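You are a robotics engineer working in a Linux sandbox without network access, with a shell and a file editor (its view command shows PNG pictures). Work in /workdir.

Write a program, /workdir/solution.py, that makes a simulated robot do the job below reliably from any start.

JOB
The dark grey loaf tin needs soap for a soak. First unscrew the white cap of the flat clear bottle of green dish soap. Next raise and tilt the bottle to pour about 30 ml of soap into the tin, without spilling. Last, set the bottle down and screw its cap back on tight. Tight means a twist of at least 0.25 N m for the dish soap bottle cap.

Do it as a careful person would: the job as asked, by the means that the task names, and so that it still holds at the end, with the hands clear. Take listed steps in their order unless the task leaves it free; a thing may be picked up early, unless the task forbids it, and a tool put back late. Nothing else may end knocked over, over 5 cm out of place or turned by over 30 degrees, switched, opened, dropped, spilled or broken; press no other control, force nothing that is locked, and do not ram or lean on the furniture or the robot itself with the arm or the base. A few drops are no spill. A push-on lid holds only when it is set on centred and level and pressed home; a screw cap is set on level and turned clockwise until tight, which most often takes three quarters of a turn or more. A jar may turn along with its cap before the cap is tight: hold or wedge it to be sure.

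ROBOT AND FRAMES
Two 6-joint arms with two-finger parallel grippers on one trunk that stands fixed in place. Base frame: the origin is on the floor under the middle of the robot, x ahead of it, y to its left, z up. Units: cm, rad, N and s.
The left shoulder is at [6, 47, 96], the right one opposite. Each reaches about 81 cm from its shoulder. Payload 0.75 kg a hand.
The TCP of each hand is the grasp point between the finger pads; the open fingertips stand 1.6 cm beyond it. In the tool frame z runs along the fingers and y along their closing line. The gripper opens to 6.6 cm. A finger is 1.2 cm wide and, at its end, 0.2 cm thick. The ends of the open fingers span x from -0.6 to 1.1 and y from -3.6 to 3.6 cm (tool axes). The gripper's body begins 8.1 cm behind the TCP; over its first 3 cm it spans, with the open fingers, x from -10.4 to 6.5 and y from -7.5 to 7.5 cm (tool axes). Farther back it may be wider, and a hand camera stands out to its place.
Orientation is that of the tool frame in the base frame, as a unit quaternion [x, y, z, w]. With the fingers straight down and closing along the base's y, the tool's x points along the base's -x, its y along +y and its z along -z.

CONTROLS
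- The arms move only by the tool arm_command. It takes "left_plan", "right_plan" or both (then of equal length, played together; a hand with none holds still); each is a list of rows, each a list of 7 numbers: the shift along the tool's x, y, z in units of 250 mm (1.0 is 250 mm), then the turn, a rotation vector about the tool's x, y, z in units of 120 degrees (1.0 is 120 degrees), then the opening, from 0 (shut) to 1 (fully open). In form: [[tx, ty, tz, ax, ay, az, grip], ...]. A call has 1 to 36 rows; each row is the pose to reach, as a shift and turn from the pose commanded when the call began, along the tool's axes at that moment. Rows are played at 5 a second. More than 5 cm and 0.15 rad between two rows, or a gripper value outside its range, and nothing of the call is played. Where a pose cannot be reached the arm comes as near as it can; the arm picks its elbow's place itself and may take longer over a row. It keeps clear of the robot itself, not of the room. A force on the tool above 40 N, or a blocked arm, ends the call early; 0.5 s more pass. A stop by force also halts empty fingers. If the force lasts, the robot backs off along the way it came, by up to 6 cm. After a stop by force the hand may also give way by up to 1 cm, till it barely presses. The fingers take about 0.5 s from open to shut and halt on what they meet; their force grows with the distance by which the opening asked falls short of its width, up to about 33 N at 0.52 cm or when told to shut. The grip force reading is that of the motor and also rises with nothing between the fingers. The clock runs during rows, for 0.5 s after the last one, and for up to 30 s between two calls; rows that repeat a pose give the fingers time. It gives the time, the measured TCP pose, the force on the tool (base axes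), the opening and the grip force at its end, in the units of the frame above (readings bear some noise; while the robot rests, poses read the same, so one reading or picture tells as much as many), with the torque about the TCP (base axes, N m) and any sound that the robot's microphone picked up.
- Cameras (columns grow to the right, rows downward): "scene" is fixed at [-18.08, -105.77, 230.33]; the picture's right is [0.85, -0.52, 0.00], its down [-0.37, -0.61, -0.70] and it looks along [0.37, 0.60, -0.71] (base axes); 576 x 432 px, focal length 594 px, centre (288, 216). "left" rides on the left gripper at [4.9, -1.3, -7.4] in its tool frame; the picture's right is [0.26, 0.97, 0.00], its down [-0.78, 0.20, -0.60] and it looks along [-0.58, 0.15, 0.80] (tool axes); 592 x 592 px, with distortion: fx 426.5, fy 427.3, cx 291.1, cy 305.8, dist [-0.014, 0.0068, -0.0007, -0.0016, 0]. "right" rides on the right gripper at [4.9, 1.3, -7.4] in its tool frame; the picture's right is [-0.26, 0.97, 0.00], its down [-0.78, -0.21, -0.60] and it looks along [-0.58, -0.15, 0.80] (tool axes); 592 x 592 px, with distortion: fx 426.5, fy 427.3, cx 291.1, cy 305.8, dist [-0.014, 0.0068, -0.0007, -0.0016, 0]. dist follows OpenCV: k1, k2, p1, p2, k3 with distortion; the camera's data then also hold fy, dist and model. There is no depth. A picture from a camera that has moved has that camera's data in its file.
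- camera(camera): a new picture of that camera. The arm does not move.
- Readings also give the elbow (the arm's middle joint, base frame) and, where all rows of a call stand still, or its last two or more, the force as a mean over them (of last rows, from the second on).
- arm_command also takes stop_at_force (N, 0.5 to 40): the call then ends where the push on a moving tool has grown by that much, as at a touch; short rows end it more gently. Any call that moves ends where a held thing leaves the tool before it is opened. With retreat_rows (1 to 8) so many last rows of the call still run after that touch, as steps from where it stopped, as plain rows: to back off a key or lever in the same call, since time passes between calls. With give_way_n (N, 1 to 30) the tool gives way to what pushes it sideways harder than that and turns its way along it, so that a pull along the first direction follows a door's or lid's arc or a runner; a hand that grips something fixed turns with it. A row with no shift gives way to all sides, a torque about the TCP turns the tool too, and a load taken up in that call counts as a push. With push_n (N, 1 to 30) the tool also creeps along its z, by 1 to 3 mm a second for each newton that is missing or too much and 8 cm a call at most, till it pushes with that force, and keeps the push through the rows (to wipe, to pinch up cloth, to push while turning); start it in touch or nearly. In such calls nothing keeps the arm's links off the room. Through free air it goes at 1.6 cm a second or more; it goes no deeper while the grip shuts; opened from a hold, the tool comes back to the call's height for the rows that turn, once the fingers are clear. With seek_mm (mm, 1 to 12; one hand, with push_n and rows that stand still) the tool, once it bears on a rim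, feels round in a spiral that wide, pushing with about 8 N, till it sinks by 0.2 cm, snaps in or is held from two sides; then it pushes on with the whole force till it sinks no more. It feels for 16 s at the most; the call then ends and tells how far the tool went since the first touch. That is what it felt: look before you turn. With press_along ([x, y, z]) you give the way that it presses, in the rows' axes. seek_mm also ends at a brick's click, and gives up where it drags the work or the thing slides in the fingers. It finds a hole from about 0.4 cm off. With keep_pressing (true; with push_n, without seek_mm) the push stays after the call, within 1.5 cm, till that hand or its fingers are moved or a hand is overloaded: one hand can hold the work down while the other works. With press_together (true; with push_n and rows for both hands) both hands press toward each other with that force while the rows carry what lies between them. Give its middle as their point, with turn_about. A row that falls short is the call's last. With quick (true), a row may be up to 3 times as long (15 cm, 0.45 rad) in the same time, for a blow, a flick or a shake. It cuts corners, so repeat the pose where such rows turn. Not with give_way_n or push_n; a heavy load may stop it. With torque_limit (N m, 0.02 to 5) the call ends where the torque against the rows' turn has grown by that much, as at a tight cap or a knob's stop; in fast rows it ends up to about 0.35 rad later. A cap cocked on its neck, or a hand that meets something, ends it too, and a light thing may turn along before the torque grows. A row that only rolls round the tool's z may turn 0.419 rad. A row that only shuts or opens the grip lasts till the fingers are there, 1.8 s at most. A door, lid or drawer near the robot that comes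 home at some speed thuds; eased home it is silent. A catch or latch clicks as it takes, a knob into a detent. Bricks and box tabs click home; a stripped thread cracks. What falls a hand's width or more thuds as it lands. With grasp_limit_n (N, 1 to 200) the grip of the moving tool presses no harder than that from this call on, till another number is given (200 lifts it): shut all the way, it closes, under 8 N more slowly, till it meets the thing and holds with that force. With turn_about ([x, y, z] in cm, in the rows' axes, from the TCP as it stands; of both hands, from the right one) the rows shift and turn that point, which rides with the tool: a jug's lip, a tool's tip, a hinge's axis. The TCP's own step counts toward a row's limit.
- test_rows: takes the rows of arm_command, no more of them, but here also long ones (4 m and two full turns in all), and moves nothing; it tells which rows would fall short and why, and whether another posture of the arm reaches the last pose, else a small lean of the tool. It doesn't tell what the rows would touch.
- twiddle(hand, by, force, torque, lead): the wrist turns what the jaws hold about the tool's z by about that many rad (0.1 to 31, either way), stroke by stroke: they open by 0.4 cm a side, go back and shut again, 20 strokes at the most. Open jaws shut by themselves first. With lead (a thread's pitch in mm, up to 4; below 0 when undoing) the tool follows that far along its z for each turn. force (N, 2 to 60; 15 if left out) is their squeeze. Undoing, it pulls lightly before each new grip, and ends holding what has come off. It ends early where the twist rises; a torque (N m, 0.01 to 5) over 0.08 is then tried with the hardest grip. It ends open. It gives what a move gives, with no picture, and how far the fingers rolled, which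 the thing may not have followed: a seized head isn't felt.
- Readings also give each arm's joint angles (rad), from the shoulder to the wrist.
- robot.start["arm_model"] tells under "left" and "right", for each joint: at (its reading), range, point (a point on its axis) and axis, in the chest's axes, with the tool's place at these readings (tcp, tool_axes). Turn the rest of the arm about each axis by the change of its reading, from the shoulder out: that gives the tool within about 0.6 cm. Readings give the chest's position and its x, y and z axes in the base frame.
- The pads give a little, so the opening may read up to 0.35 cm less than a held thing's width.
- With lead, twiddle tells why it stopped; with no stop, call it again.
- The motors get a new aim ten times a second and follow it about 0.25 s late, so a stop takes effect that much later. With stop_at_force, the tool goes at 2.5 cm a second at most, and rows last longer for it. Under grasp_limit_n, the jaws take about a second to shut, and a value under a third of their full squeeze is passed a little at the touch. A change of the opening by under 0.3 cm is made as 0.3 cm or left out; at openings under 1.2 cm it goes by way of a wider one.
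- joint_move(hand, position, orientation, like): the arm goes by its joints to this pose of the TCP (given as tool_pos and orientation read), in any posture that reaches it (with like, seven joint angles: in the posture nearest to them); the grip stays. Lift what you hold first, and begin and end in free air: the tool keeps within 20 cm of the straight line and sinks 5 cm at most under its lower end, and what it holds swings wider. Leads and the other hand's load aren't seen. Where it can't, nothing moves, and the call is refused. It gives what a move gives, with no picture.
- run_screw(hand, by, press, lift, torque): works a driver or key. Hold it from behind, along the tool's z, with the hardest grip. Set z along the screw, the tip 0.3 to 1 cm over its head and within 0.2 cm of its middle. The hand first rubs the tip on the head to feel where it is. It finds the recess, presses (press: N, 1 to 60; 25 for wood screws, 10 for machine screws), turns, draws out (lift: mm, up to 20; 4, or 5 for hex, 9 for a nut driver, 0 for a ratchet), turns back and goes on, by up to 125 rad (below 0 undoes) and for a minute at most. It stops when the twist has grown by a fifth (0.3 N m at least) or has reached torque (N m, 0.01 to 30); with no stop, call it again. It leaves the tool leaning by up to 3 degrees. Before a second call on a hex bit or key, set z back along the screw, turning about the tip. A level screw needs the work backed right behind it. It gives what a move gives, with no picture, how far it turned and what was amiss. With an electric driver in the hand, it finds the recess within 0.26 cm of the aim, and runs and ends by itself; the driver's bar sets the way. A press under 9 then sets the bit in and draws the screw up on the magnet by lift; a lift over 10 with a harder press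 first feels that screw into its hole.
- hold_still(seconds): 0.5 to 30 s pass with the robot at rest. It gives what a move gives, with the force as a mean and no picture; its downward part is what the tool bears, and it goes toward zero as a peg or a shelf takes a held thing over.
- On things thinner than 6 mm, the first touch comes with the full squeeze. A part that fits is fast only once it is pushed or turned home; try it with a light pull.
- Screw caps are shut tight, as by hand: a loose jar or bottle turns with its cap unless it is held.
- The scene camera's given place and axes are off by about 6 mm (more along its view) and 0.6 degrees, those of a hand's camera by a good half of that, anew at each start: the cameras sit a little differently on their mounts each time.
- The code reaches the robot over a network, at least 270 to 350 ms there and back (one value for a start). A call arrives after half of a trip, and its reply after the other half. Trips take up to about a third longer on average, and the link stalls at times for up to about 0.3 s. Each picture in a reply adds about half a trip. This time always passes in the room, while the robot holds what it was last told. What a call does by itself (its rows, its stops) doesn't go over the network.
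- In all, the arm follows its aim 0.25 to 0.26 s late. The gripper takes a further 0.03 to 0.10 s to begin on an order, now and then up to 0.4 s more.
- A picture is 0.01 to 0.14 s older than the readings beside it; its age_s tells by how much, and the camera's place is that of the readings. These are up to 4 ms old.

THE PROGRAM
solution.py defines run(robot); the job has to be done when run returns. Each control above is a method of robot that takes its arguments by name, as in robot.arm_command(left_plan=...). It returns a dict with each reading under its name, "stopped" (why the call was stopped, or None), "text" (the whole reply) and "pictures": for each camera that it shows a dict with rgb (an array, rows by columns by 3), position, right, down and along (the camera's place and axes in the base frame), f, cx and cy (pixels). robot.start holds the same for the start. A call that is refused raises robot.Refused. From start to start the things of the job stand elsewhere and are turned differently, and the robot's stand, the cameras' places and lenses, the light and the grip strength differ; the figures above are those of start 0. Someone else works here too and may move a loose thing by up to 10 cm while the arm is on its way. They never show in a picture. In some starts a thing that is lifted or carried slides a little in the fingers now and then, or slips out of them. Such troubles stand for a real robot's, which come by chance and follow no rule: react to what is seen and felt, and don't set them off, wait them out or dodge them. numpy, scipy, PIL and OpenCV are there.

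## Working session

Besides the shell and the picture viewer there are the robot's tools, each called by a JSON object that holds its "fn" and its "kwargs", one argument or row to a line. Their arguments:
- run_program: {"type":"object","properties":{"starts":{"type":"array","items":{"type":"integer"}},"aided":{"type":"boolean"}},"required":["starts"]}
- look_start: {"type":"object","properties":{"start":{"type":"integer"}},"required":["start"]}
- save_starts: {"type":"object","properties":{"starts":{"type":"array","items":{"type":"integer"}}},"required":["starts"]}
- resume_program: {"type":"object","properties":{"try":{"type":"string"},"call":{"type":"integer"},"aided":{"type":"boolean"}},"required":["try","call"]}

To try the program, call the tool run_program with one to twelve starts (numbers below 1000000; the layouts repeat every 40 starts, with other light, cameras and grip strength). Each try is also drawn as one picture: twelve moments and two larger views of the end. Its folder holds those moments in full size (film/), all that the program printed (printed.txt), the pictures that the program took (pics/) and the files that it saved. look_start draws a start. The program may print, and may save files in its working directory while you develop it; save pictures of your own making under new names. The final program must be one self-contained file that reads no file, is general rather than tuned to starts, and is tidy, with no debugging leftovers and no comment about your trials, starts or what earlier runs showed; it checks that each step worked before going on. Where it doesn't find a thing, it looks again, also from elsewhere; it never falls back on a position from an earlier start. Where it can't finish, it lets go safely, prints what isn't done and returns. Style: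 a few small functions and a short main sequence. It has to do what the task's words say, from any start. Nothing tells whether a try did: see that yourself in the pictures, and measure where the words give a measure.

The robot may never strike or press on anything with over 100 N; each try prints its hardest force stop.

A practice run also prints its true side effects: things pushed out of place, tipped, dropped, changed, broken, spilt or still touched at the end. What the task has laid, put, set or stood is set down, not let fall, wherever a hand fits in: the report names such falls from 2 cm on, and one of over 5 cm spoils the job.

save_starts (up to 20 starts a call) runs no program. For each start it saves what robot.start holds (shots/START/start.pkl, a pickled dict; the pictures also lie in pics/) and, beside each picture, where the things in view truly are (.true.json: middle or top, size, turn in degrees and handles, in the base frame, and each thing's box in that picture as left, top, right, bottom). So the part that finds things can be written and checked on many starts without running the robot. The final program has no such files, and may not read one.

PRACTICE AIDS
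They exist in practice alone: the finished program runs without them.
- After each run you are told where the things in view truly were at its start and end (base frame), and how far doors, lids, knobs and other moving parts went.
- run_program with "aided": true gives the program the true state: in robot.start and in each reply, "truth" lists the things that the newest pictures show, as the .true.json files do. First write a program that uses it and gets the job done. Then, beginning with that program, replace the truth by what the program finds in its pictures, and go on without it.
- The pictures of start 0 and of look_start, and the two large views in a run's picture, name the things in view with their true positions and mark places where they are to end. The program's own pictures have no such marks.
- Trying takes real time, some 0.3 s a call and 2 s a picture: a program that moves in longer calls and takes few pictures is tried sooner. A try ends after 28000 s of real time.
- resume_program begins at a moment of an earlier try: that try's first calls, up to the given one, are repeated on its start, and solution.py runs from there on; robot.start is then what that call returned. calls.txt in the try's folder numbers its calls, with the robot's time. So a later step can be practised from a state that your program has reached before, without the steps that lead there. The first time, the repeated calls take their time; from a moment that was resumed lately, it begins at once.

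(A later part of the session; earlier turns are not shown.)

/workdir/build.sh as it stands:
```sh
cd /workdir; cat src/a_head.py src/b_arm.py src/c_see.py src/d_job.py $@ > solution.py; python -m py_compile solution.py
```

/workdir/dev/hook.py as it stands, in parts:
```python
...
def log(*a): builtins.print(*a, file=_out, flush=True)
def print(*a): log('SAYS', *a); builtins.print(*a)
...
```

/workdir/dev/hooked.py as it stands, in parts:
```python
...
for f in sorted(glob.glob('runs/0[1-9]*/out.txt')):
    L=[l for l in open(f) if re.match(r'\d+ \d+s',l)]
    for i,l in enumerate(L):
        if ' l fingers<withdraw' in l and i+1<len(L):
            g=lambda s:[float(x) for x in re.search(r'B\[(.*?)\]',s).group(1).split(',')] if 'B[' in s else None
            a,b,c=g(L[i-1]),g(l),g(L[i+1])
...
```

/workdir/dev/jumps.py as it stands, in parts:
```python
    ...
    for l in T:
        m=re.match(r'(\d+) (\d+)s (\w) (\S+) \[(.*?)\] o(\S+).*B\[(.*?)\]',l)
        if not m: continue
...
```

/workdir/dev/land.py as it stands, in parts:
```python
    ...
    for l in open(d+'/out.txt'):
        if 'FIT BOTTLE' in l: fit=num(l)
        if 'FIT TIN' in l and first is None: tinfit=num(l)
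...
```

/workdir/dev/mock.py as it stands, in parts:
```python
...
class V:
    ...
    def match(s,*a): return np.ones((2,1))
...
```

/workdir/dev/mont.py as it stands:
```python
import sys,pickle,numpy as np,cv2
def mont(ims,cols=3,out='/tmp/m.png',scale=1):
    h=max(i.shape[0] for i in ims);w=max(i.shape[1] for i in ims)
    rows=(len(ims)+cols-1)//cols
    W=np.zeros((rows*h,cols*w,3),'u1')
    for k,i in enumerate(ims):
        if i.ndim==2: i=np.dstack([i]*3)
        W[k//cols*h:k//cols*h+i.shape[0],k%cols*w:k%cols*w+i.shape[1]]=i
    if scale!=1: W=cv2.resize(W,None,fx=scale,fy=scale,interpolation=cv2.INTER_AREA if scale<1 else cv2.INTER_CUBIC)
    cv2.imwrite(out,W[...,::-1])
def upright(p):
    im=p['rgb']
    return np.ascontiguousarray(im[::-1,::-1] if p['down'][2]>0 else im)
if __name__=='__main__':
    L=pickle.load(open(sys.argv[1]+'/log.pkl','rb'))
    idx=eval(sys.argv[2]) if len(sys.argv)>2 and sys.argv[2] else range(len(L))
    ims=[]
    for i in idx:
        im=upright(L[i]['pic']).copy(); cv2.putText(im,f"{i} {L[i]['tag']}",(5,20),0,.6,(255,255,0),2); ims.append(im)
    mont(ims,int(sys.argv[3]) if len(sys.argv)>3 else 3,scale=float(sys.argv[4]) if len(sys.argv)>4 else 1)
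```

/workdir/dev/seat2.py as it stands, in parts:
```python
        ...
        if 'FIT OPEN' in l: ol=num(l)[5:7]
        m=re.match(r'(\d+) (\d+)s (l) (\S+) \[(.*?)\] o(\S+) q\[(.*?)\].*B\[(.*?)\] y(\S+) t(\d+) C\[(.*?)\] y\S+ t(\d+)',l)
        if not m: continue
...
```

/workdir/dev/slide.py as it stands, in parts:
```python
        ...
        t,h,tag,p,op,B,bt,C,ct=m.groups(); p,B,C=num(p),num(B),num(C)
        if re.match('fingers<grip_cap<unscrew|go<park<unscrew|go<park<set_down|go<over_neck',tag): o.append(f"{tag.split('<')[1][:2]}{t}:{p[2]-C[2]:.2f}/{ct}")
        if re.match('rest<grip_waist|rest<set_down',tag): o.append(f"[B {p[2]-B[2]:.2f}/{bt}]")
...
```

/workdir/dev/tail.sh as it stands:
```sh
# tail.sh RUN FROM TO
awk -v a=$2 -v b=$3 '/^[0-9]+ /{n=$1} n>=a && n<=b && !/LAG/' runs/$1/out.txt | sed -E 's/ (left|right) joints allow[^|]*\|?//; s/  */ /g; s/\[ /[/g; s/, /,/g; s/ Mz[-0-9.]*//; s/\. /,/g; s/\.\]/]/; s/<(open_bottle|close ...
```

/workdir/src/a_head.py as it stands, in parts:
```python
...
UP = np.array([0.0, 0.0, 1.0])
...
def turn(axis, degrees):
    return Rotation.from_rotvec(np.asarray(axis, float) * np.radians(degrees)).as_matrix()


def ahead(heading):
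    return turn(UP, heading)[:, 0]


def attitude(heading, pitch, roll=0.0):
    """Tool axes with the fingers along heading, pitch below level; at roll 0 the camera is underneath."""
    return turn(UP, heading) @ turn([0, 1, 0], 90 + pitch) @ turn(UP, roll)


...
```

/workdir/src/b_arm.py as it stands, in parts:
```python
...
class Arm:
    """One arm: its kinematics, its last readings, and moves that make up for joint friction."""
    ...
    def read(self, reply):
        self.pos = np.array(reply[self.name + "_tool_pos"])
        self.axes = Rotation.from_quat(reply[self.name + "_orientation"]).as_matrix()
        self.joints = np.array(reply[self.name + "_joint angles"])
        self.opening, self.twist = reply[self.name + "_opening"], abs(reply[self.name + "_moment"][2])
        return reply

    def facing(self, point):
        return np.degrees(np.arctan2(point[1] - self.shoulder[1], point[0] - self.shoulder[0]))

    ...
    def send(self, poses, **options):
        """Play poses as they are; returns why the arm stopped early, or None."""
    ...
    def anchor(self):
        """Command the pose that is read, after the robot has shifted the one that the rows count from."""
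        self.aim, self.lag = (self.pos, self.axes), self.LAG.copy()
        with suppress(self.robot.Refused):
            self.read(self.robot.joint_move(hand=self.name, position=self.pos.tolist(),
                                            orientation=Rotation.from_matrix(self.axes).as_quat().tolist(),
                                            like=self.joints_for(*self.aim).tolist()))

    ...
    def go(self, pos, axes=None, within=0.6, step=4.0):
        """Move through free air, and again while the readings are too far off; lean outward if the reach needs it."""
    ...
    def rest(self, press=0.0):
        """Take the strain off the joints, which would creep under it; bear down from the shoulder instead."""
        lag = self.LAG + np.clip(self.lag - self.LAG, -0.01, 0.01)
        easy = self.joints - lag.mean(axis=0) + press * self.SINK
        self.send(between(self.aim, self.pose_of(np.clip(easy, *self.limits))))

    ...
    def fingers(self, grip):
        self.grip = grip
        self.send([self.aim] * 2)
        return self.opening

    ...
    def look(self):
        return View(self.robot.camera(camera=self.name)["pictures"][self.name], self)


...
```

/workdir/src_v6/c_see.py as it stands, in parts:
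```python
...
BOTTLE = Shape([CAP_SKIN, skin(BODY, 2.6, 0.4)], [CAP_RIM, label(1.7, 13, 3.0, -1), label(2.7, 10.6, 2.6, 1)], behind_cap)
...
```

```bash
cd /workdir && sh dev/tail.sh 026_start3 47 55 q| cut -c1-220; echo; sh dev/tail.sh 026_start39 190 202 q| cut -c1-260; echo;  sh dev/tail.sh 042_start93 56 62 q| cut -c1-220; sh dev/tail.sh 042_start94 51 56 q| cut -c1-220; sed -n '55,62p' runs/042_start93/calls.txt | cut -c1-300
```

```text
47 131s l go<grip_cap<square_up [35.94 20.52 110.48] o6.6 q[0.74 0.16 1.22 -0.03 1.77 -1.39] F[5,-6,-2] B[35.5,20.4,100.7] y156 t0 C[35.5,20.4,110.8] y156 t0 
48 132s l go<grip_cap<square_up [35.98 20.49 110.5 ] o6.6 q[0.74 0.16 1.22 -0.03 1.76 -1.39] F[-2,2,0] B[35.5,20.4,100.7] y156 t0 C[35.5,20.4,110.8] y156 t0 
49 133s l rest<grip_cap<square_up [36.06 20.57 110.52] o6.6 q[0.74 0.16 1.22 -0.04 1.76 -1.39] F[-3,3,-5] B[35.5,20.4,100.7] y156 t0 C[35.5,20.4,110.8] y156 t0 
50 135s l fingers<grip_cap<square_up [36.07 20.57 110.55] o2.81 q[0.74 0.16 1.22 -0.04 1.76 -1.39] F[-4,2,-0] B[35.7,20.3,100.8] y156 t0 C[35.7,20.3,110.9] y156 t0 
51 138s l roll<square_up [36.14 20.58 110.49] o2.81 q[0.74 0.16 1.22 -0.04 1.76 0.13] F[5,-4,2] B[36.5,20.3,100.7] y-117 t1 C[36.3,20.4,110.8] y-117 t1 
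52 139s l rest<withdraw<square_up [36.25 20.64 110.45] o2.81 q[0.74 0.16 1.22 -0.05 1.76 0.13] F[7,-6,6] B[36.6,20.5,100.7] y-117 t1 C[36.4,20.5,110.8] y-117 t1 
53 141s l fingers<withdraw<square_up [36.25 20.64 110.45] o6.6 q[0.74 0.16 1.22 -0.05 1.76 0.13] F[-2,2,-2] B[37.6,22.2,100.7] y-117 t2 C[37.4,22.0,110.9] y-117 t2 
54 143s l go<withdraw<square_up [36.29 20.63 113.23] o6.6 q[0.74 0.18 1.09 -0.06 1.86 0.13] F[-11,11,-13] B[37.8,22.3,103.5] y-117 t3 C[37.5,22.0,113.6] y-117 t3 
55 144s l go<close_in<from_above<square_up [29.81 25.81 117.58] o6.6 q[0.73 -0.07 1.25 -0.01 1.95 0.01] F[11,-10,8] B[31.2,27.2,107.8] y-124 t1 C[31.1,27.0,117.9] y-124 t1 

190 429s l bear_down<stir<seat_cap [37.5 18.23 110.75] o2.76 q[0.74 0.34 0.95 0.01 1.94 2.79] F[15,-14,18] B[37.0,18.2,100.7] y-115 t1 C[37.0,18.4,111.1] y-165 t1 
191 434s l roll<tighten [37.89 18.58 110.66] o2.76 q[0.73 0.34 0.95 0.01 1.93 -0.14] F[0,4,-5] B[37.7,18.0,100.7] y-116 t3 C[38.2,17.6,111.0] y28 t3 
192 437s l roll<tighten [37.99 18.69 110.54] o2.77 q[0.72 0.34 0.96 0,1.93 -1.88] F[-0,1,-1] B[37.1,18.3,100.8] y-115 t2 C[37.3,17.9,110.9] y-72 t3 stopped in row 13 (left hand): the torque grew by th
193 438s l rest<tighten [37.99 18.68 110.55] o2.77 q[0.72 0.34 0.96 0,1.93 -1.88] F[-6,7,-13] B[37.1,18.3,100.8] y-115 t3 C[37.3,17.9,110.9] y-72 t3 
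194 440s l fingers<tighten [37.98 18.68 110.58] o5.26 q[0.72 0.34 0.96 0,1.93 -1.85] F[4,-4,0] B[37.1,18.3,100.8] y-115 t3 C[37.3,17.9,110.9] y-72 t3 
195 442s l roll<tighten [38.09 18.72 110.64] o5.26 q[0.72 0.34 0.96 0,1.93 -0.01] F[-1,2,-5] B[37.1,18.3,100.8] y-115 t3 C[37.3,17.9,110.9] y-72 t3 
196 443s l fingers<tighten [37.87 18.5 110.69] o2.83 q[0.73 0.34 0.96 0.01 1.93 -0,] F[-7,2,-3] B[37.2,18.2,100.8] y-115 t2 C[37.6,18.2,110.9] y-72 t2 
197 444s l roll<tighten [37.86 18.47 110.7 ] o2.83 q[0.73 0.34 0.96 0.01 1.93 -0.08] F[-3,4,0] B[37.2,18.2,100.8] y-116 t2 C[37.5,18.2,110.9] y-74 t2 stopped in row 3 (left hand): the torque grew by t
198 445s l rest<tighten [37.83 18.47 110.7 ] o2.81 q[0.73 0.34 0.96 0.01 1.93 -0.07] F[5,-4,1] B[37.2,18.2,100.8] y-116 t2 C[37.5,18.3,110.9] y-74 t2 
 NOTE tighten True
199 446s l rest<withdraw<let_go [37.84 18.48 110.73] o2.81 q[0.73 0.34 0.96 0.01 1.93 -0.06] F[-3,3,-4] B[37.2,18.2,100.8] y-115 t2 C[37.5,18.3,110.9] y-73 t2 
200 448s l fingers<withdraw<let_go [38.23 18.95 110.77] o6.55 q[0.72 0.34 0.95 -0.01 1.93 -0.02] F[2,3,-6] B[37.2,18.6,101.2] y-115 t8 C[36.6,17.3,111.2] y-73 t8 
201 450s l go<withdraw<let_go [38.83 18.56 112.28] o6.59 q[0.72 0.41 0.79 -0.01 2.04 0.03] F[19,-18,19] B[37.7,18.1,102.9] y-115 t7 C[37.4,17.0,112.9] y-73 t7 stopped in row 5 (left hand): the force o
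202 452s l go<withdraw<let_go [38.23 18.96 116.6 ] o6.59 q[0.72 0.42 0.6 -0.01 2.15 -0.01] F[-15,14,-17] B[37.6,18.1,102.8] y-115 t6 C[37.4,17.0,112.9] y-73 t6 

56 202s l go<grip_cap<square_up [30.59 19.44 111.99] o6.59 q[0.89 0.03 1.33 -0.08 1.75 -1.37] F[-4,8,-5] B[30.2,19.7,100.7] y148 t0 C[30.2,19.7,110.8] y148 t0 
57 203s l rest<grip_cap<square_up [30.7 19.54 112.02] o6.59 q[0.89 0.03 1.33 -0.09 1.75 -1.37] F[3,-4,-0] B[30.2,19.7,100.7] y148 t0 C[30.2,19.7,110.8] y148 t0 
58 205s l fingers<grip_cap<square_up [30.72 19.56 112.04] o2.87 q[0.89 0.03 1.33 -0.09 1.75 -1.37] F[-2,2,0] B[30.3,19.7,100.7] y148 t0 C[30.3,19.6,110.8] y148 t0 
59 208s l roll<square_up [30.8 19.57 112.08] o2.87 q[0.89 0.03 1.33 -0.09 1.75 -2.68] F[4,-4,2] B[30.4,20.5,100.8] y73 t2 C[30.2,20.2,110.9] y73 t2 
60 209s l rest<withdraw<square_up [30.85 19.65 112.11] o2.87 q[0.89 0.03 1.33 -0.1 1.75 -2.68] F[-1,2,-7] B[30.5,20.6,100.8] y73 t2 C[30.3,20.2,110.9] y73 t2 
61 210s l fingers<withdraw<square_up [30.89 19.69 112.13] o6.57 q[0.89 0.03 1.33 -0.1 1.75 -2.68] F[1,-1,-2] B[31.3,22.1,100.9] y75 t2 C[31.0,22.0,111.0] y75 t2 
62 212s l go<withdraw<square_up [30.8 19.75 115.08] o6.57 q[0.89 0.06 1.2 -0.11 1.85 -2.68] F[-9,12,-13] B[31.3,22.3,103.8] y76 t2 C[30.9,22.0,113.9] y76 t3 
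51 137s l rest<grip_cap<square_up [34.41 19.44 111.71] o6.6 q[0.8 0.14 1.2 -0.06 1.79 -1.38] F[4,-4,3] B[34.0,18.7,100.7] y-33 t0 C[34.0,18.7,110.8] y-33 t0 
52 138s l fingers<grip_cap<square_up [34.42 19.46 111.71] o2.83 q[0.8 0.14 1.2 -0.06 1.79 -1.38] F[4,-4,4] B[34.0,18.7,100.7] y-33 t0 C[33.9,18.7,110.8] y-33 t0 
53 141s l roll<square_up [34.47 19.42 111.78] o2.83 q[0.8 0.14 1.2 -0.06 1.78 -2.66] F[9,-9,10] B[34.1,19.6,100.8] y-106 t3 C[33.8,19.3,110.9] y-106 t3 
54 142s l rest<withdraw<square_up [34.48 19.44 111.79] o2.83 q[0.8 0.14 1.2 -0.06 1.78 -2.66] F[1,-1,-1] B[34.1,19.6,100.8] y-106 t3 C[33.8,19.3,110.9] y-106 t3 
55 144s l fingers<withdraw<square_up [34.53 19.5 111.81] o6.6 q[0.8 0.14 1.2 -0.06 1.78 -2.66] F[0,-2,0] B[34.6,20.0,100.7] y-106 t0 C[34.6,20.0,110.8] y-106 t0 
56 145s l go<withdraw<square_up [34.53 19.54 114.77] o6.6 q[0.8 0.17 1.06 -0.07 1.89 -2.66] F[-11,13,-14] B[34.6,20.0,100.7] y-106 t0 C[34.6,20.0,110.8] y-106 t0 
55 200.6 s arm_command
56 201.9 s arm_command
57 203.0 s arm_command
58 205.0 s arm_command
59 207.7 s arm_command
60 208.7 s arm_command
61 210.2 s arm_command
62 211.9 s arm_command
```

```bash
cd /workdir && cat > dev/e20.py <<'EOF'
def run(robot):
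    left, right = Arm(robot, 'left'), Arm(robot, 'right'); left.grip = 0
    right.anchor()
    cap = np.array([30.3, 20.2, 111]); h = right.facing(cap)
    right.go(cap - 6 * ahead(h) + [0, 0, 0.5], attitude(h, 0, 165), 1)
    right.look(); left.look()
    left.fingers(1)
    right.look(); left.look()
    left.send([(left.aim[0] + s * UP, left.aim[1]) for s in (0.5, 1, 1.5)])
    right.look(); left.look()
EOF
sh build.sh dev/e20.py dev/hook.py; cat dev/v1.py dev/v2.py; cat dev/h.py
```

```text
import sys; sys.path.insert(0,'dev')
from h import *
L=load(sys.argv[1]); ims=[]
for i in map(int,sys.argv[2:]):
    im=np.asarray(L[i]['pic']['rgb'],'u1'); ims.append((255*(im/255)**.7).astype('u1'))
cv2.imwrite('/tmp/v.png',np.hstack(ims)[...,::-1])
import sys; sys.path.insert(0,'dev')
from h import *
ims=[]
for a in sys.argv[1:]:
    run,idx=a.split(':'); L=load(run)
    for i in (map(int,idx.split(',')) if idx else [i for i,e in enumerate(L) if 'over_neck' in e['tag']]):
        e=L[i]; v=view(e); nm,p,f,_,_=e['fits'][-1]
        im=(255*(v.rgb/255)**.7).astype('u1'); at,_=v.trace(OPEN,p,p[None]); c=v.pixels(v.place(np.array([MOUTH_HEIGHT*UP]),p[None]))[0,0]
        k=1.5; M=np.array([[k,0,190-k*c.real],[0,k,190-k*c.imag]]); im=cv2.warpAffine(im,M,(380,380),flags=cv2.INTER_CUBIC)
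        for q in (at[0]-c)*k+190+190j: cv2.circle(im,(int(q.real),int(q.imag)),1,(255,0,255),-1)
        cv2.putText(im,f'{run[4:]} {i} {f:.2f}',(4,16),0,.5,(255,255,0),1); ims.append(im)
while len(ims)%4: ims.append(0*ims[0])
cv2.imwrite('/tmp/v.png',np.vstack([np.hstack(ims[i:i+4]) for i in range(0,len(ims),4)])[...,::-1])
import sys,pickle,time,types,glob
sys.path.insert(0,'/workdir/dev')
from mont import mont
for f in ('a_head','b_arm','c_see'): exec(open(f'/workdir/src/{f}.py').read())
np.set_printoptions(precision=2,suppress=True,linewidth=170)
_c={}
def load(run):
    if run not in _c: _c.clear(); _c[run]=pickle.load(open(f'/workdir/runs/{run}/log.pkl','rb'))
    return _c[run]
def view(e):
    c,r=e['cam'],e['last']
    return View(e['pic'],types.SimpleNamespace(pos=np.array(r[c+'_tool_pos']),axes=Rotation.from_quat(r[c+'_orientation']).as_matrix(),opening=r[c+'_opening']))
def true(e,name):
    for t in e['r']['truth']:
        if t['name']==name: return np.r_[t['centre'][:2],90,t['yaw']]
def draw(v,shape,pose,text='',crop=None,im=None):
    if im is None: im=(255*(v.rgb/255)**.7).astype('u1'); im[v.free==0]//=2
    at,_=v.trace(shape,pose,pose[None]); at=at[0]
    if crop:
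        c=at.mean(); s=max(np.ptp(at.real),np.ptp(at.imag))*.65+10; k=crop/(2*s)
        M=np.array([[k,0,crop/2-k*c.real],[0,k,crop/2-k*c.imag]]); im=cv2.warpAffine(im,M,(crop,crop),flags=cv2.INTER_CUBIC); at=(at-c)*k+crop/2*(1+1j)
    for p in at: cv2.circle(im,(int(round(p.real)),int(round(p.imag))),1,(255,0,255),-1)
    if v.axes[1,2]>0: im=np.ascontiguousarray(im[::-1,::-1])
    cv2.putText(im,text,(4,16),0,.5,(255,255,0),1); return im
```

{"fn": "resume_program", "kwargs": {
  "try": "042_start93",
  "call": 60,
  "aided": true
}}

```text
start 93: the program ran to its end; ended at 226 s after 11 calls; force stops 0; side effects: dish soap/cap is still touched; picture: runs/043_start93/film.png
truly, at the start (base frame, cm): dish soap bottle middle [66.8, -20.9, 100.7], turned 102.0 degrees; loaf tin middle [59.4, 13.3, 93.5], turned 174.0 degrees; dish brush middle [32.0, 70.0, 92.0], turned -90.0 degrees; mug of coffee middle [59.0, 61.5, 94.7], turned -120.0 degrees; porridge bowl middle [60.5, 33.5, 93.4], turned -90.0 degrees; used fork middle [60.0, 46.0, 91.1], turned -6.0 degrees; greasy spoon middle [60.0, 51.0, 90.9], turned 3.0 degrees
truly, at the end (base frame, cm): dish soap bottle middle [31.3, 22.3, 102.7], turned 76.0 degrees; loaf tin middle [59.4, 13.3, 93.5], turned 174.0 degrees; dish soap bottle cap middle [30.9, 22.1, 112.8], turned 76.0 degrees; porridge bowl middle [60.5, 33.5, 93.4], turned -90.0 degrees; top drawer middle [47.5, 8.4, 77.4], slid to 0.0 (shut 0.0, open 42.0)
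truly, parts that move: tap spout turns from 0 (shut) to -70 (open) degrees: 0 at the start, 0 to 0 on the way, 0 at the end; tap lever turns from 0 (shut) to 26 (open) degrees: 0 at the start, 0 to 0 on the way, 0 at the end; tap temperature collar turns from 0 (shut) to 88 (open) degrees: -0 at the start, -0 to -0 on the way, -0 at the end; spray bottle trigger turns from 0 (shut) to 20 (open) degrees: -0 at the start, -0 to -0 on the way, -0 at the end; top drawer slides from 0 (shut) to 420 (open) mm: 0 at the start, 0 to 0 on the way, 0 at the end
```

```bash
cd /workdir && python dev/v1.py 043_start93 0 2 4
```

```text
(no output)
```

View /tmp/v.png

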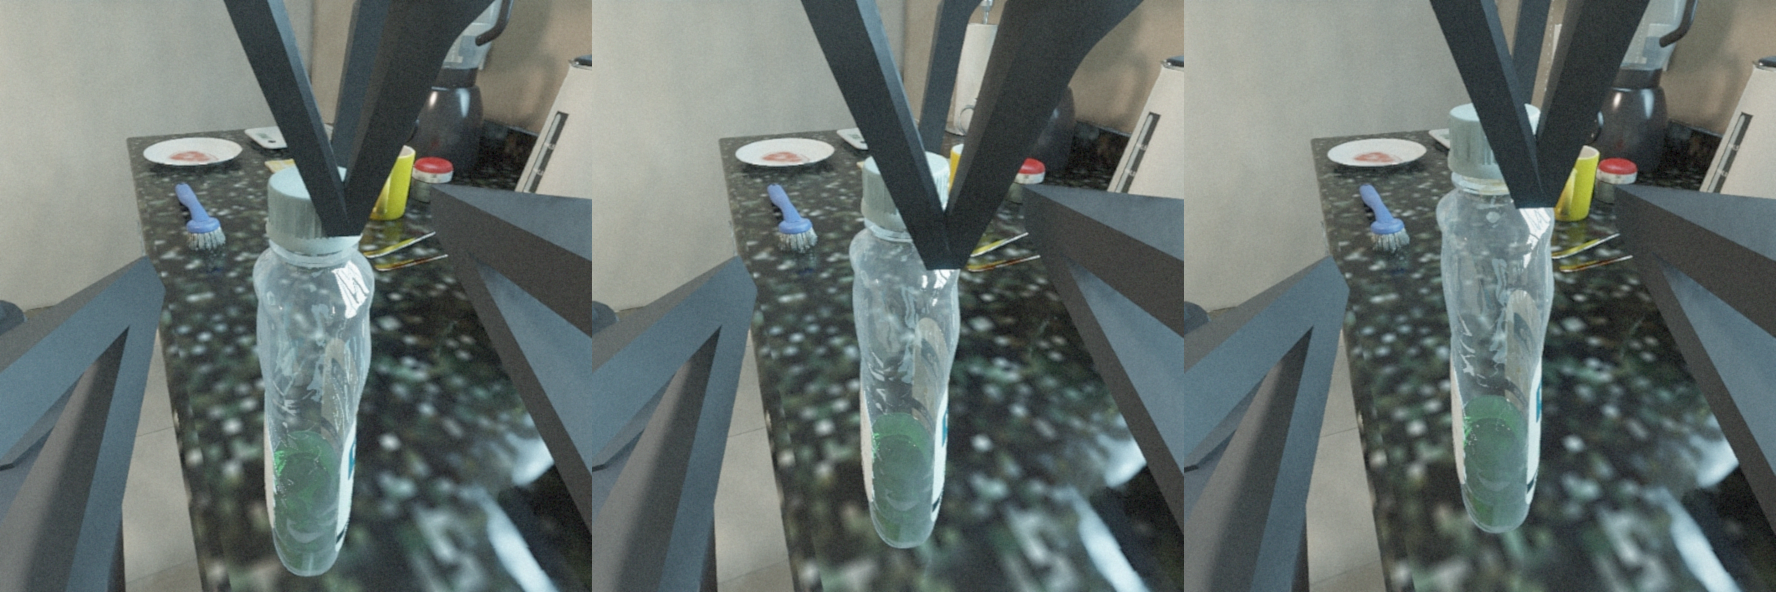

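```bash
cd /workdir && cat > dev/e21.py <<'EOF'
def run(robot):
    left = Arm(robot, 'left'); left.anchor()
    rng = np.random.default_rng(1)
    C = lambda: np.array(robot.T['dish soap bottle cap']['centre'], float)
    up = turn([0, 0, 1], 0) @ left.axes @ turn(UP, -80); z = left.pos[2]; bias = np.array([0.15, 0.35, 0]) * 0 + (left.pos - C()) * [1, 1, 0]
    def opened():
        a = C(); left.fingers(1); return np.linalg.norm((C() - a)[:2])
    for force, count in PLAN:
        for k in range(count):
            roll, by = 80 + rng.uniform(-30, 30), rng.choice([-1, 1]) * rng.uniform(50, 85)
            axes = up @ turn(UP, roll)
            want = rng.choice([-1, 1]) * rng.uniform(0.4, 0.75)
            home = (np.array([30.5, 19.5, 0]) - C()) * [1, 1, 0]
            goal = np.r_[C()[:2], z - rng.uniform(0, .5)] + bias + want * axes[:, 0]
            left.go(goal + 2.5 * UP, axes, 0.4); left.go(goal, axes, 0.2, step=1.5); left.rest()
            left.grip = 0; left.send([left.aim] * 6, grasp_limit_n=force); o = left.opening
            a, p = C(), left.pos
            left.roll(np.radians(by), rate=0.15); left.rest()
            d = (C() - a - (left.pos - p))[:2]
            e = np.linalg.solve((left.axes @ axes.T)[:2, :2] - np.eye(2), d)     # cap less true TCP
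            bias = 0.5 * bias + 0.5 * np.r_[(p - (a - np.r_[e, 0]))[:2], 0]
            tilt = robot.T['dish soap bottle']['tilt']; m = opened()
            log(f'TRIAL F{force} o{o} want{want:.2f} ex{e @ axes[:2, 0]:.2f} ey{e @ axes[:2, 1]:.2f} by{by:.0f} tilt{tilt} moved{m:.1f}', C(), 'HOOKED' if m > 1.4 else '')
            if m > 1.4:
                for name, f, b in (('regrip', 200, 0), ('back20', 200, -20 * np.sign(by)), ('back', 200, -by), ('on20', 200, 20 * np.sign(by))):
                    left.grip = 0; left.send([left.aim] * 6, grasp_limit_n=f)
                    left.roll(np.radians(b), rate=0.15); left.rest(); m = opened()
                    log('TRIAL   undo', name, f'{m:.1f}', C())
                    if m < 1.4: break
                else: return
            left.go(left.pos + 2.5 * UP, within=1)
            if robot.T['dish soap bottle']['tilt'] > 10: return
PLAN = [(8, 14), (15, 14), (200, 30)]
EOF
sh build.sh dev/e21.py dev/hook.py
```

```text
(no output)
```

{"fn": "resume_program", "kwargs": {
  "try": "042_start93",
  "call": 57,
  "aided": true
}}

```text
start 93: the program ran to its end; ended at 431 s after 108 calls; force stops 0; side effects: none; picture: runs/044_start93/film.png
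truly, at the start (base frame, cm): dish soap bottle middle [66.8, -20.9, 100.7], turned 102.0 degrees; loaf tin middle [59.4, 13.3, 93.5], turned 174.0 degrees; dish brush middle [32.0, 70.0, 92.0], turned -90.0 degrees; mug of coffee middle [59.0, 61.5, 94.7], turned -120.0 degrees; porridge bowl middle [60.5, 33.5, 93.4], turned -90.0 degrees; used fork middle [60.0, 46.0, 91.1], turned -6.0 degrees; greasy spoon middle [60.0, 51.0, 90.9], turned 3.0 degrees
truly, at the end (base frame, cm): dish soap bottle middle [31.9, 25.5, 100.7], turned 154.0 degrees; loaf tin middle [59.4, 13.3, 93.5], turned 174.0 degrees; dish soap bottle cap middle [31.9, 25.5, 110.8], turned 154.0 degrees; porridge bowl middle [60.5, 33.5, 93.4], turned -90.0 degrees; top drawer middle [47.5, 8.4, 77.4], slid to 0.0 (shut 0.0, open 42.0); used fork middle [60.0, 46.0, 91.1], turned -6.0 degrees
truly, parts that move: tap spout turns from 0 (shut) to -70 (open) degrees: 0 at the start, 0 to 0 on the way, 0 at the end; tap lever turns from 0 (shut) to 26 (open) degrees: 0 at the start, 0 to 0 on the way, 0 at the end; tap temperature collar turns from 0 (shut) to 88 (open) degrees: -0 at the start, -0 to -0 on the way, -0 at the end; spray bottle trigger turns from 0 (shut) to 20 (open) degrees: -0 at the start, -0 to -0 on the way, -0 at the end; top drawer slides from 0 (shut) to 420 (open) mm: 0 at the start, 0 to 0 on the way, 0 at the end
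```

```bash
cd /workdir && grep -E "TRIAL|Error|Failed" runs/044_*/out.txt | cut -c7-
```

```text
F8 o2.45 want0.73 ex-1.25 ey0.15 by55 tilt1 moved0.4 [ 30.1  20.7 110.8] 
F8 o2.75 want0.59 ex-0.85 ey0.02 by-64 tilt2 moved0.8 [ 31.4  19.9 110.8] 
F8 o2.75 want0.68 ex-0.87 ey0.03 by62 tilt2 moved0.9 [ 32.2  21.2 110.8] 
F8 o3.0 want-0.47 ex0.36 ey0.03 by64 tilt2 moved0.8 [ 32.7  21.5 110.8] 
F8 o2.96 want-0.74 ex0.58 ey-0.09 by-67 tilt1 moved0.7 [ 32.7  21.8 110.8] 
F8 o2.91 want0.46 ex-0.45 ey0.03 by-60 tilt1 moved0.4 [ 33.1  21.2 110.8] 
F8 o2.94 want-0.67 ex0.69 ey-0.07 by-72 tilt0 moved0.1 [ 32.5  21.2 110.8] 
F8 o2.96 want-0.56 ex0.55 ey-0.10 by-69 tilt1 moved0.4 [ 32.5  21.3 110.8] 
F8 o2.87 want0.49 ex-0.57 ey0.02 by71 tilt2 moved0.6 [ 32.8  22.6 110.8] 
F8 o2.87 want0.45 ex-0.57 ey0.03 by76 tilt2 moved0.5 [ 32.7  23.8 110.8] 
F8 o2.75 want0.68 ex-0.87 ey0.06 by57 tilt2 moved1.8 [ 32.9  26.4 110.9] HOOKED
  undo regrip 1.9 [ 32.6  26.6 110.8]
  undo back20 1.7 [ 32.3  26.1 110.8]
  undo back 1.6 [ 31.7  24.7 110.8]
  undo on20 1.8 [ 31.9  25.5 110.8]
```

```bash
cd /workdir && cat > dev/orbit.py <<'EOF'
import sys,re; sys.path.insert(0,'dev')
from h import *
def parse(l):
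    g=lambda p:np.array([float(x) for x in re.search(p,l).group(1).replace(',',' ').split()])
    return dict(n=int(l.split()[0]),pos=g(r' \[(.*?)\] o'),q=g(r'q\[(.*?)\]'),C=g(r'C\[(.*?)\]'),o=g(r' o([\d.]+)')[0])
for pat in sys.argv[1:]:
  for d in sorted(glob.glob(f'runs/{pat}')):
    L=open(d+'/out.txt').read().split('\n'); fits=[]
    for i,l in enumerate(L):
        if 'FIT BOTTLE' in l: fits.append(np.array([float(x) for x in re.search(r'\[(.*?)\]',l).group(1).split()]))
        if re.match(r'\d+ \d+s l roll<square_up',l):
            P=[x for x in L[:i] if re.match(r'\d+ \d+s',x)]
            b=parse(l); a=parse(P[-1]); G=[parse(x) for x in P if 'go<grip_cap' in x][-1]
            if 'fingers' not in P[-1]: continue
            by=-(b['q'][5]-a['q'][5])*-1*-1   # turn about +z
            R=turn(UP,np.degrees(b['q'][5]-a['q'][5]))[:2,:2]
            if abs(by)<.5: continue
            dd=(b['C']-a['C']-(b['pos']-a['pos']))[:2]; e=np.linalg.solve(R-np.eye(2),dd)
            h=np.degrees(np.arctan2(a['pos'][1]-47,a['pos'][0]-6)); ax=attitude(h,90,80)[:2,:2]
            goal=(fits[-1]+fits[-2])[:2]/2; half=(fits[-1]-fits[-2])[:2]/2
            print(d[5:],f"by{np.degrees(by):4.0f} o{a['o']:.2f} e{e@ax}  goal-go{(goal-G['pos'][:2])@ax} goal-rest{(goal-a['pos'][:2])@ax} unexplained{(e-goal+a['pos'][:2])@ax} half{half@ax}")
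EOF
python dev/orbit.py "026_*" "027_*" "042_*" | sed 's/  */ /g'
```

```text
026_start14 by 78 o2.78 e[-0.66 -0.05] goal-go[-0.33 0. ] goal-rest[-0.46 0.01] unexplained[-0.2 -0.06] half[0.25 0.36]
026_start16 by -49 o2.86 e[-0.36 -0.01] goal-go[-0.12 0.03] goal-rest[-0.22 0.01] unexplained[-0.14 -0.02] half[0.14 0.48]
026_start18 by 81 o2.88 e[-0.13 -0.01] goal-go[-0.01 -0.02] goal-rest[-0.24 -0.04] unexplained[0.11 0.03] half[0.34 0.24]
026_start22 by -89 o2.86 e[-0.54 -0.01] goal-go[-0.23 -0.06] goal-rest[-0.4 -0.09] unexplained[-0.14 0.08] half[-0.1 0.18]
026_start3 by -87 o2.81 e[-0.39 -0.02] goal-go[-0.19 -0.07] goal-rest[-0.31 -0.1 ] unexplained[-0.08 0.09] half[-0.06 0.08]
026_start35 by 36 o2.86 e[-0.26 -0.05] goal-go[-0.14 0.08] goal-rest[-0.28 0.01] unexplained[ 0.01 -0.05] half[-0.14 -0.18]
026_start39 by -41 o2.83 e[-0.28 -0.1 ] goal-go[-0.24 -0.03] goal-rest[-0.37 -0.05] unexplained[ 0.09 -0.05] half[-0.15 0.09]
026_start4 by -53 o2.82 e[-0.56 0.04] goal-go[-0.29 -0.03] goal-rest[-0.48 -0.03] unexplained[-0.08 0.07] half[0.28 0.11]
027_start43 by 89 o2.84 e[-0.5 -0.05] goal-go[-0.26 0. ] goal-rest[-0.37 0. ] unexplained[-0.13 -0.05] half[-0.06 0.53]
027_start46 by 67 o2.83 e[-0.62 -0.01] goal-go[-0.24 -0.01] goal-rest[-0.51 -0.05] unexplained[-0.11 0.04] half[0.23 0.38]
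027_start47 by 37 o2.87 e[-0.46 0.05] goal-go[-0.22 -0.05] goal-rest[-0.46 -0.04] unexplained[0.01 0.1 ] half[ 0.17 -0.15]
027_start51 by 39 o2.87 e[-0.21 0.13] goal-go[-0.15 0.04] goal-rest[-0.26 0.01] unexplained[0.04 0.12] half[-0.17 0.03]
027_start52 by -54 o2.85 e[-0.44 -0.04] goal-go[-0.22 0.01] goal-rest[-0.44 -0.02] unexplained[-0.01 -0.02] half[0.33 0.41]
027_start55 by -42 o2.87 e[-0.26 0.06] goal-go[-0.14 -0.03] goal-rest[-0.25 0. ] unexplained[-0.01 0.06] half[-0.14 -0.1 ]
027_start57 by -53 o2.86 e[-0.11 -0.01] goal-go[-0.17 -0.05] goal-rest[-0.3 -0.06] unexplained[0.19 0.05] half[ 0.2 -0.04]
027_start70 by -77 o2.88 e[-0.36 -0.02] goal-go[-0.25 -0.13] goal-rest[-0.37 -0.15] unexplained[0.01 0.13] half[-0.2 0.32]
027_start77 by 61 o2.91 e[-0.55 -0.03] goal-go[-0.18 0.02] goal-rest[-0.37 -0.01] unexplained[-0.17 -0.02] half[0.11 0.42]
027_start79 by -41 o2.88 e[-0.16 0.01] goal-go[-0.21 -0.05] goal-rest[-0.27 -0.18] unexplained[0.11 0.19] half[ 0.3 -0.26]
042_start100 by -53 o2.85 e[-0.47 -0.01] goal-go[-0.25 -0.12] goal-rest[-0.47 -0.16] unexplained[-0. 0.16] half[0.26 0.1 ]
042_start80 by -72 o2.88 e[-0.29 -0.02] goal-go[-0.22 -0.13] goal-rest[-0.37 -0.14] unexplained[0.09 0.11] half[0.08 0.23]
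042_start82 by -38 o2.88 e[-0.51 0.05] goal-go[-0.3 -0.06] goal-rest[-0.49 -0.23] unexplained[-0.02 0.28] half[0.15 0.41]
042_start84 by -49 o2.89 e[-0.35 0.15] goal-go[-0.09 0.02] goal-rest[-0.25 0.03] unexplained[-0.11 0.12] half[0.11 0.05]
042_start85 by -84 o2.85 e[-0.46 0.04] goal-go[-0.25 -0.04] goal-rest[-0.44 -0.08] unexplained[-0.02 0.12] half[ 0.13 -0.04]
042_start90 by 56 o2.81 e[-0.57 -0. ] goal-go[-0.31 -0.02] goal-rest[-0.43 -0.1 ] unexplained[-0.15 0.09] half[0.21 0.58]
042_start93 by 75 o2.87 e[-0.51 0.02] goal-go[-0.26 -0.05] goal-rest[-0.44 -0.08] unexplained[-0.07 0.1 ] half[0.19 0.64]
042_start94 by 73 o2.83 e[-0.55 -0.06] goal-go[-0.26 0.1 ] goal-rest[-0.45 0.04] unexplained[-0.1 -0.1] half[0.08 0.5 ]
042_start98 by 78 o2.87 e[-0.3 -0. ] goal-go[-0.22 -0.06] goal-rest[-0.42 -0.1 ] unexplained[0.12 0.1 ] half[-0.13 0.15]
042_start99 by -81 o2.87 e[-0.5 -0.1] goal-go[-0.32 0.04] goal-rest[-0.44 -0.02] unexplained[-0.06 -0.08] half[0.03 0.07]
```

```bash
cd /workdir && cat > dev/orbit2.py <<'EOF'
import sys,re; sys.path.insert(0,'dev')
from h import *
def parse(l):
    g=lambda p:np.array([float(x) for x in re.search(p,l).group(1).replace(',',' ').split()])
    return dict(n=int(l.split()[0]),pos=g(r' \[(.*?)\] o'),q=g(r'q\[(.*?)\]'),C=g(r'C\[(.*?)\]'),o=g(r' o([\d.]+)')[0])
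def axes(a):
    h=np.degrees(np.arctan2(a['pos'][1]-47,a['pos'][0]-6)); return attitude(h,90,-np.degrees(a['q'][5]))[:2,:2]
for pat in sys.argv[1:]:
  for d in sorted(glob.glob(f'runs/{pat}')):
    P=[x for x in open(d+'/out.txt').read().split('\n') if re.match(r'\d+ \d+s l',x)]; bias=None; o=[]
    for i,l in enumerate(P):
        if 'roll<square_up' in l and 'fingers' in P[i-1]:
            b,a=parse(l),parse(P[i-1]); R=turn(UP,np.degrees(b['q'][5]-a['q'][5]))[:2,:2]
            if abs(b['q'][5]-a['q'][5])<.5: continue
            e=np.linalg.solve(R-np.eye(2),(b['C']-a['C']-(b['pos']-a['pos']))[:2]); bias=(a['pos']-a['C'])[:2]+e
            o.append(f"sq {(e@axes(a))[0]:.2f}/{a['o']}")
        elif bias is not None and 'fingers<' in l and ('<unscrew' in l or '<tighten' in l) and parse(l)['o']<3.3 and parse(P[i-1])['o']>4:
            a,b=parse(P[i-1]),parse(l); e=((a['C']-a['pos'])[:2]+bias)@axes(a); e2=((b['C']-b['pos'])[:2]+bias)@axes(b)
            o.append(f"{'un' if 'unscrew' in l else 'ti'} {e[0]:.2f},{e[1]:.2f}>{e2[0]:.2f}/{b['o']}")
    if o: print(d[5:],' | '.join(o))
EOF
python dev/orbit2.py "026_*" "027_*" "042_*"
```

```text
026_start14 sq -0.66/2.78 | un -0.13,0.44>-0.13/2.92 | ti -0.01,-0.28>-0.07/2.82 | ti -0.24,-0.85>-0.23/2.76 | ti -0.31,-0.10>-0.26/2.78 | ti 0.25,-0.43>0.29/2.83
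026_start16 sq -0.36/2.86 | un 0.02,0.58>-0.11/2.88 | ti 0.17,-0.25>0.16/2.88
026_start18 sq -0.13/2.88 | un -0.28,0.41>-0.27/2.88 | ti 0.17,-0.30>0.12/2.85 | ti 0.05,-0.19>0.04/2.78 | ti 0.07,-0.15>0.09/2.78 | ti 0.04,-0.03>0.05/2.91
026_start22 sq -0.54/2.86 | un -0.29,0.36>-0.31/2.86 | ti 0.09,-0.34>0.08/2.75 | ti 0.12,-0.11>0.12/2.79 | ti 0.15,0.02>0.07/2.79 | ti 0.23,-0.08>0.28/2.81
026_start3 sq -0.39/2.81
026_start35 sq -0.26/2.86 | un -0.28,0.20>-0.27/2.9 | ti 0.26,-0.38>0.27/2.9
026_start39 sq -0.28/2.83 | un -0.35,0.23>-0.47/2.86 | ti 0.28,-0.74>0.24/2.83
026_start4 sq -0.56/2.82 | un 0.09,0.44>0.09/2.9 | ti 0.08,-0.13>0.07/2.76 | ti 0.06,0.01>0.07/2.79 | ti 0.06,0.09>0.04/2.79 | ti 0.10,-0.10>0.09/2.81 | ti 0.21,0.01>0.28/2.85
027_start43 sq -0.50/2.84 | un -0.32,0.39>-0.36/2.9 | ti 0.18,-0.54>0.19/2.87
027_start46 sq -0.62/2.83 | un -0.01,0.21>-0.03/2.92 | ti -0.02,-0.19>-0.06/2.91 | ti 0.02,-0.16>-0.03/2.92 | ti 0.00,-0.20>0.01/2.92
027_start47 sq -0.46/2.87 | un 0.07,0.37>0.11/2.92 | ti -0.20,0.07>-0.21/2.86 | ti -0.06,-0.01>-0.13/2.88 | ti -0.04,0.01>-0.00/2.92
027_start51 sq -0.21/2.87 | un -0.08,0.30>-0.06/2.89 | ti 0.05,-0.28>0.05/2.93
027_start52 sq -0.44/2.85 | un -0.12,0.47>-0.19/2.88 | ti 0.13,-0.22>0.14/2.91
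027_start55 sq -0.26/2.87 | un -0.02,0.24>0.02/2.92 | ti -0.00,-0.27>-0.07/2.92
027_start57 sq -0.11/2.86 | un -0.08,0.05>-0.21/2.86 | ti 0.07,-0.07>-0.04/2.88 | ti -0.01,-0.11>0.08/2.9
027_start70 sq -0.36/2.88 | un -0.09,0.36>-0.07/2.88 | ti -0.02,0.01>-0.01/2.91
027_start77 sq -0.55/2.91 | un -0.14,0.23>-0.13/2.86 | ti 0.11,-0.37>0.12/2.94
027_start79 sq -0.16/2.88 | un -0.12,0.05>-0.11/2.92 | ti 0.23,-0.39>0.14/2.92
042_start100 sq -0.47/2.85 | un -0.11,0.22>-0.11/2.91 | ti 0.20,-0.15>0.11/2.91 | ti 0.23,0.05>0.23/2.91
042_start80 sq -0.29/2.88 | un 0.07,0.28>0.06/2.93 | ti 0.04,-0.03>0.04/2.88 | ti -0.10,-0.15>0.04/2.88
042_start82 sq -0.51/2.88 | un 0.25,0.18>0.24/2.9 | ti -0.11,0.07>-0.12/2.93
042_start84 sq -0.35/2.89 | un 0.25,0.20>0.25/2.92 | ti -0.16,-0.03>-0.21/2.89
042_start85 sq -0.46/2.85 | un -0.17,0.24>-0.09/2.85 | ti -0.12,0.11>-0.19/2.85 | ti 0.06,-0.23>0.06/2.88 | ti 0.16,0.06>0.07/2.91
042_start90 sq -0.57/2.81 | un -0.15,0.45>-0.17/2.93 | ti 0.11,-0.16>0.01/2.89
042_start93 sq -0.51/2.87
042_start94 sq -0.55/2.83 | un -0.01,0.33>0.05/2.9 | ti 0.06,-0.03>0.06/2.92
042_start98 sq -0.30/2.87 | un -0.16,0.27>-0.24/2.87 | ti -0.03,-0.44>0.08/2.9
042_start99 sq -0.50/2.87 | un -0.14,0.27>-0.08/2.87 | ti -0.15,-0.21>-0.05/2.87
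```

```bash
cd /workdir && cat > dev/fits.py <<'EOF'
import re,glob,collections,numpy as np,sys
D=collections.defaultdict(list)
for f in sorted(sum((glob.glob(f'runs/{p}_*/out.txt') for p in sys.argv[1:]),[])):
    L=open(f).read().split('\n'); last=None;k=0
    for i,l in enumerate(L):
        if ' PIC' in l:
            tag=l.split()[3]; k=k+1 if tag==last else 0; last=tag; pic=l.split()[1]
        if 'FIT BOTTLE' in l:
            t=tag.replace('<open_bottle','').replace('close_in<',''); t+=str(k%2) if 'close_in' in tag else ''
            D[t].append((float(l.split()[2]),'MISS' in l,f.split('/')[1][2:]+':'+pic[3:]))
for t,v in D.items():
    ok=sorted(x for x in v if not x[1]); print(t,len(ok),'med',ok[len(ok)//2][0],'low',[(a,c) for a,b,c in ok[:4]],'MISS',sorted([(a,c) for a,b,c in v if b],reverse=True)[:8])
EOF
python dev/fits.py 025 026 027 042; python dev/v1.py 042_start93 1 3 18
```

```text
overview<find_bottle<fetch 20 med 0.66 low [(0.57, '5_start14:1'), (0.59, '6_start14:1'), (0.6, '6_start31:1'), (0.6, '6_start4:1')] MISS [(0.47, '6_start3:31'), (0.46, '6_start3:11'), (0.44, '6_start3:24'), (0.42, '6_start3:18'), (0.38, '6_start3:9'), (0.38, '6_start3:30'), (0.38, '6_start3:28'), (0.38, '6_start3:21')]
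from_front<find_bottle<fetch0 20 med 0.69 low [(0.65, '6_start39:2'), (0.66, '6_start31:2'), (0.67, '5_start14:2'), (0.67, '5_start16:2')] MISS [(0.6, '6_start3:25'), (0.59, '6_start3:12'), (0.43, '6_start3:32'), (0.35, '6_start3:19')]
from_front<find_bottle<fetch1 20 med 0.68 low [(0.65, '6_start22:3'), (0.65, '6_start39:3'), (0.66, '5_start27:3'), (0.66, '6_start14:3')] MISS [(0.37, '6_start3:26'), (0.29, '6_start3:33'), (0.29, '6_start3:13')]
from_above<square_up0 85 med 0.64 low [(0.54, '5_start27:5'), (0.54, '7_start55:7'), (0.56, '6_start16:11'), (0.56, '6_start35:5')] MISS [(0.29, '2_start93:11'), (0.28, '6_start3:8')]
from_above<square_up1 85 med 0.6 low [(0.54, '7_start52:9'), (0.55, '2_start80:6'), (0.56, '5_start16:9'), (0.57, '7_start43:6')] MISS []
from_above<square_up 85 med 0.56 low [(0.46, '6_start16:7'), (0.47, '7_start56:7'), (0.49, '2_start90:7'), (0.49, '5_start16:7')] MISS []
from_front<hold_bottle0 42 med 0.76 low [(0.72, '5_start16:11'), (0.72, '6_start16:14'), (0.74, '5_start1:8'), (0.74, '5_start33:11')] MISS []
from_front<hold_bottle1 42 med 0.73 low [(0.71, '2_start84:20'), (0.71, '2_start88:12'), (0.71, '5_start16:12'), (0.71, '6_start16:15')] MISS []
from_above<unscrew0 43 med 0.54 low [(0.44, '2_start80:13'), (0.48, '7_start43:13'), (0.48, '7_start51:13'), (0.49, '7_start70:14')] MISS [(0.23, '5_start16:19')]
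from_above<unscrew1 43 med 0.52 low [(0.48, '7_start52:14'), (0.49, '6_start16:17'), (0.49, '7_start51:14'), (0.5, '2_start85:14')] MISS []
from_above<unscrew 43 med 0.48 low [(0.43, '2_start90:15'), (0.43, '7_start77:17'), (0.44, '5_start20:15'), (0.44, '6_start18:15')] MISS []
overview<find_bottle 26 med 0.64 low [(0.55, '7_start52:1'), (0.56, '2_start94:1'), (0.57, '2_start80:1'), (0.57, '7_start57:2')] MISS [(0.44, '2_start93:12'), (0.44, '2_start93:1'), (0.43, '2_start93:24'), (0.42, '2_start93:19'), (0.41, '2_start93:16'), (0.4, '2_start93:23'), (0.4, '2_start93:14'), (0.39, '7_start55:1')]
from_front<find_bottle0 26 med 0.68 low [(0.59, '2_start82:2'), (0.62, '2_start99:2'), (0.65, '7_start52:2'), (0.65, '7_start57:3')] MISS [(0.45, '2_start93:17'), (0.39, '2_start93:25'), (0.39, '2_start93:2'), (0.38, '2_start93:20'), (0.38, '2_start93:13')]
from_front<find_bottle1 26 med 0.67 low [(0.61, '7_start52:3'), (0.63, '2_start80:3'), (0.63, '7_start70:4'), (0.64, '2_start84:7')] MISS [(0.5, '2_start93:18')]
```

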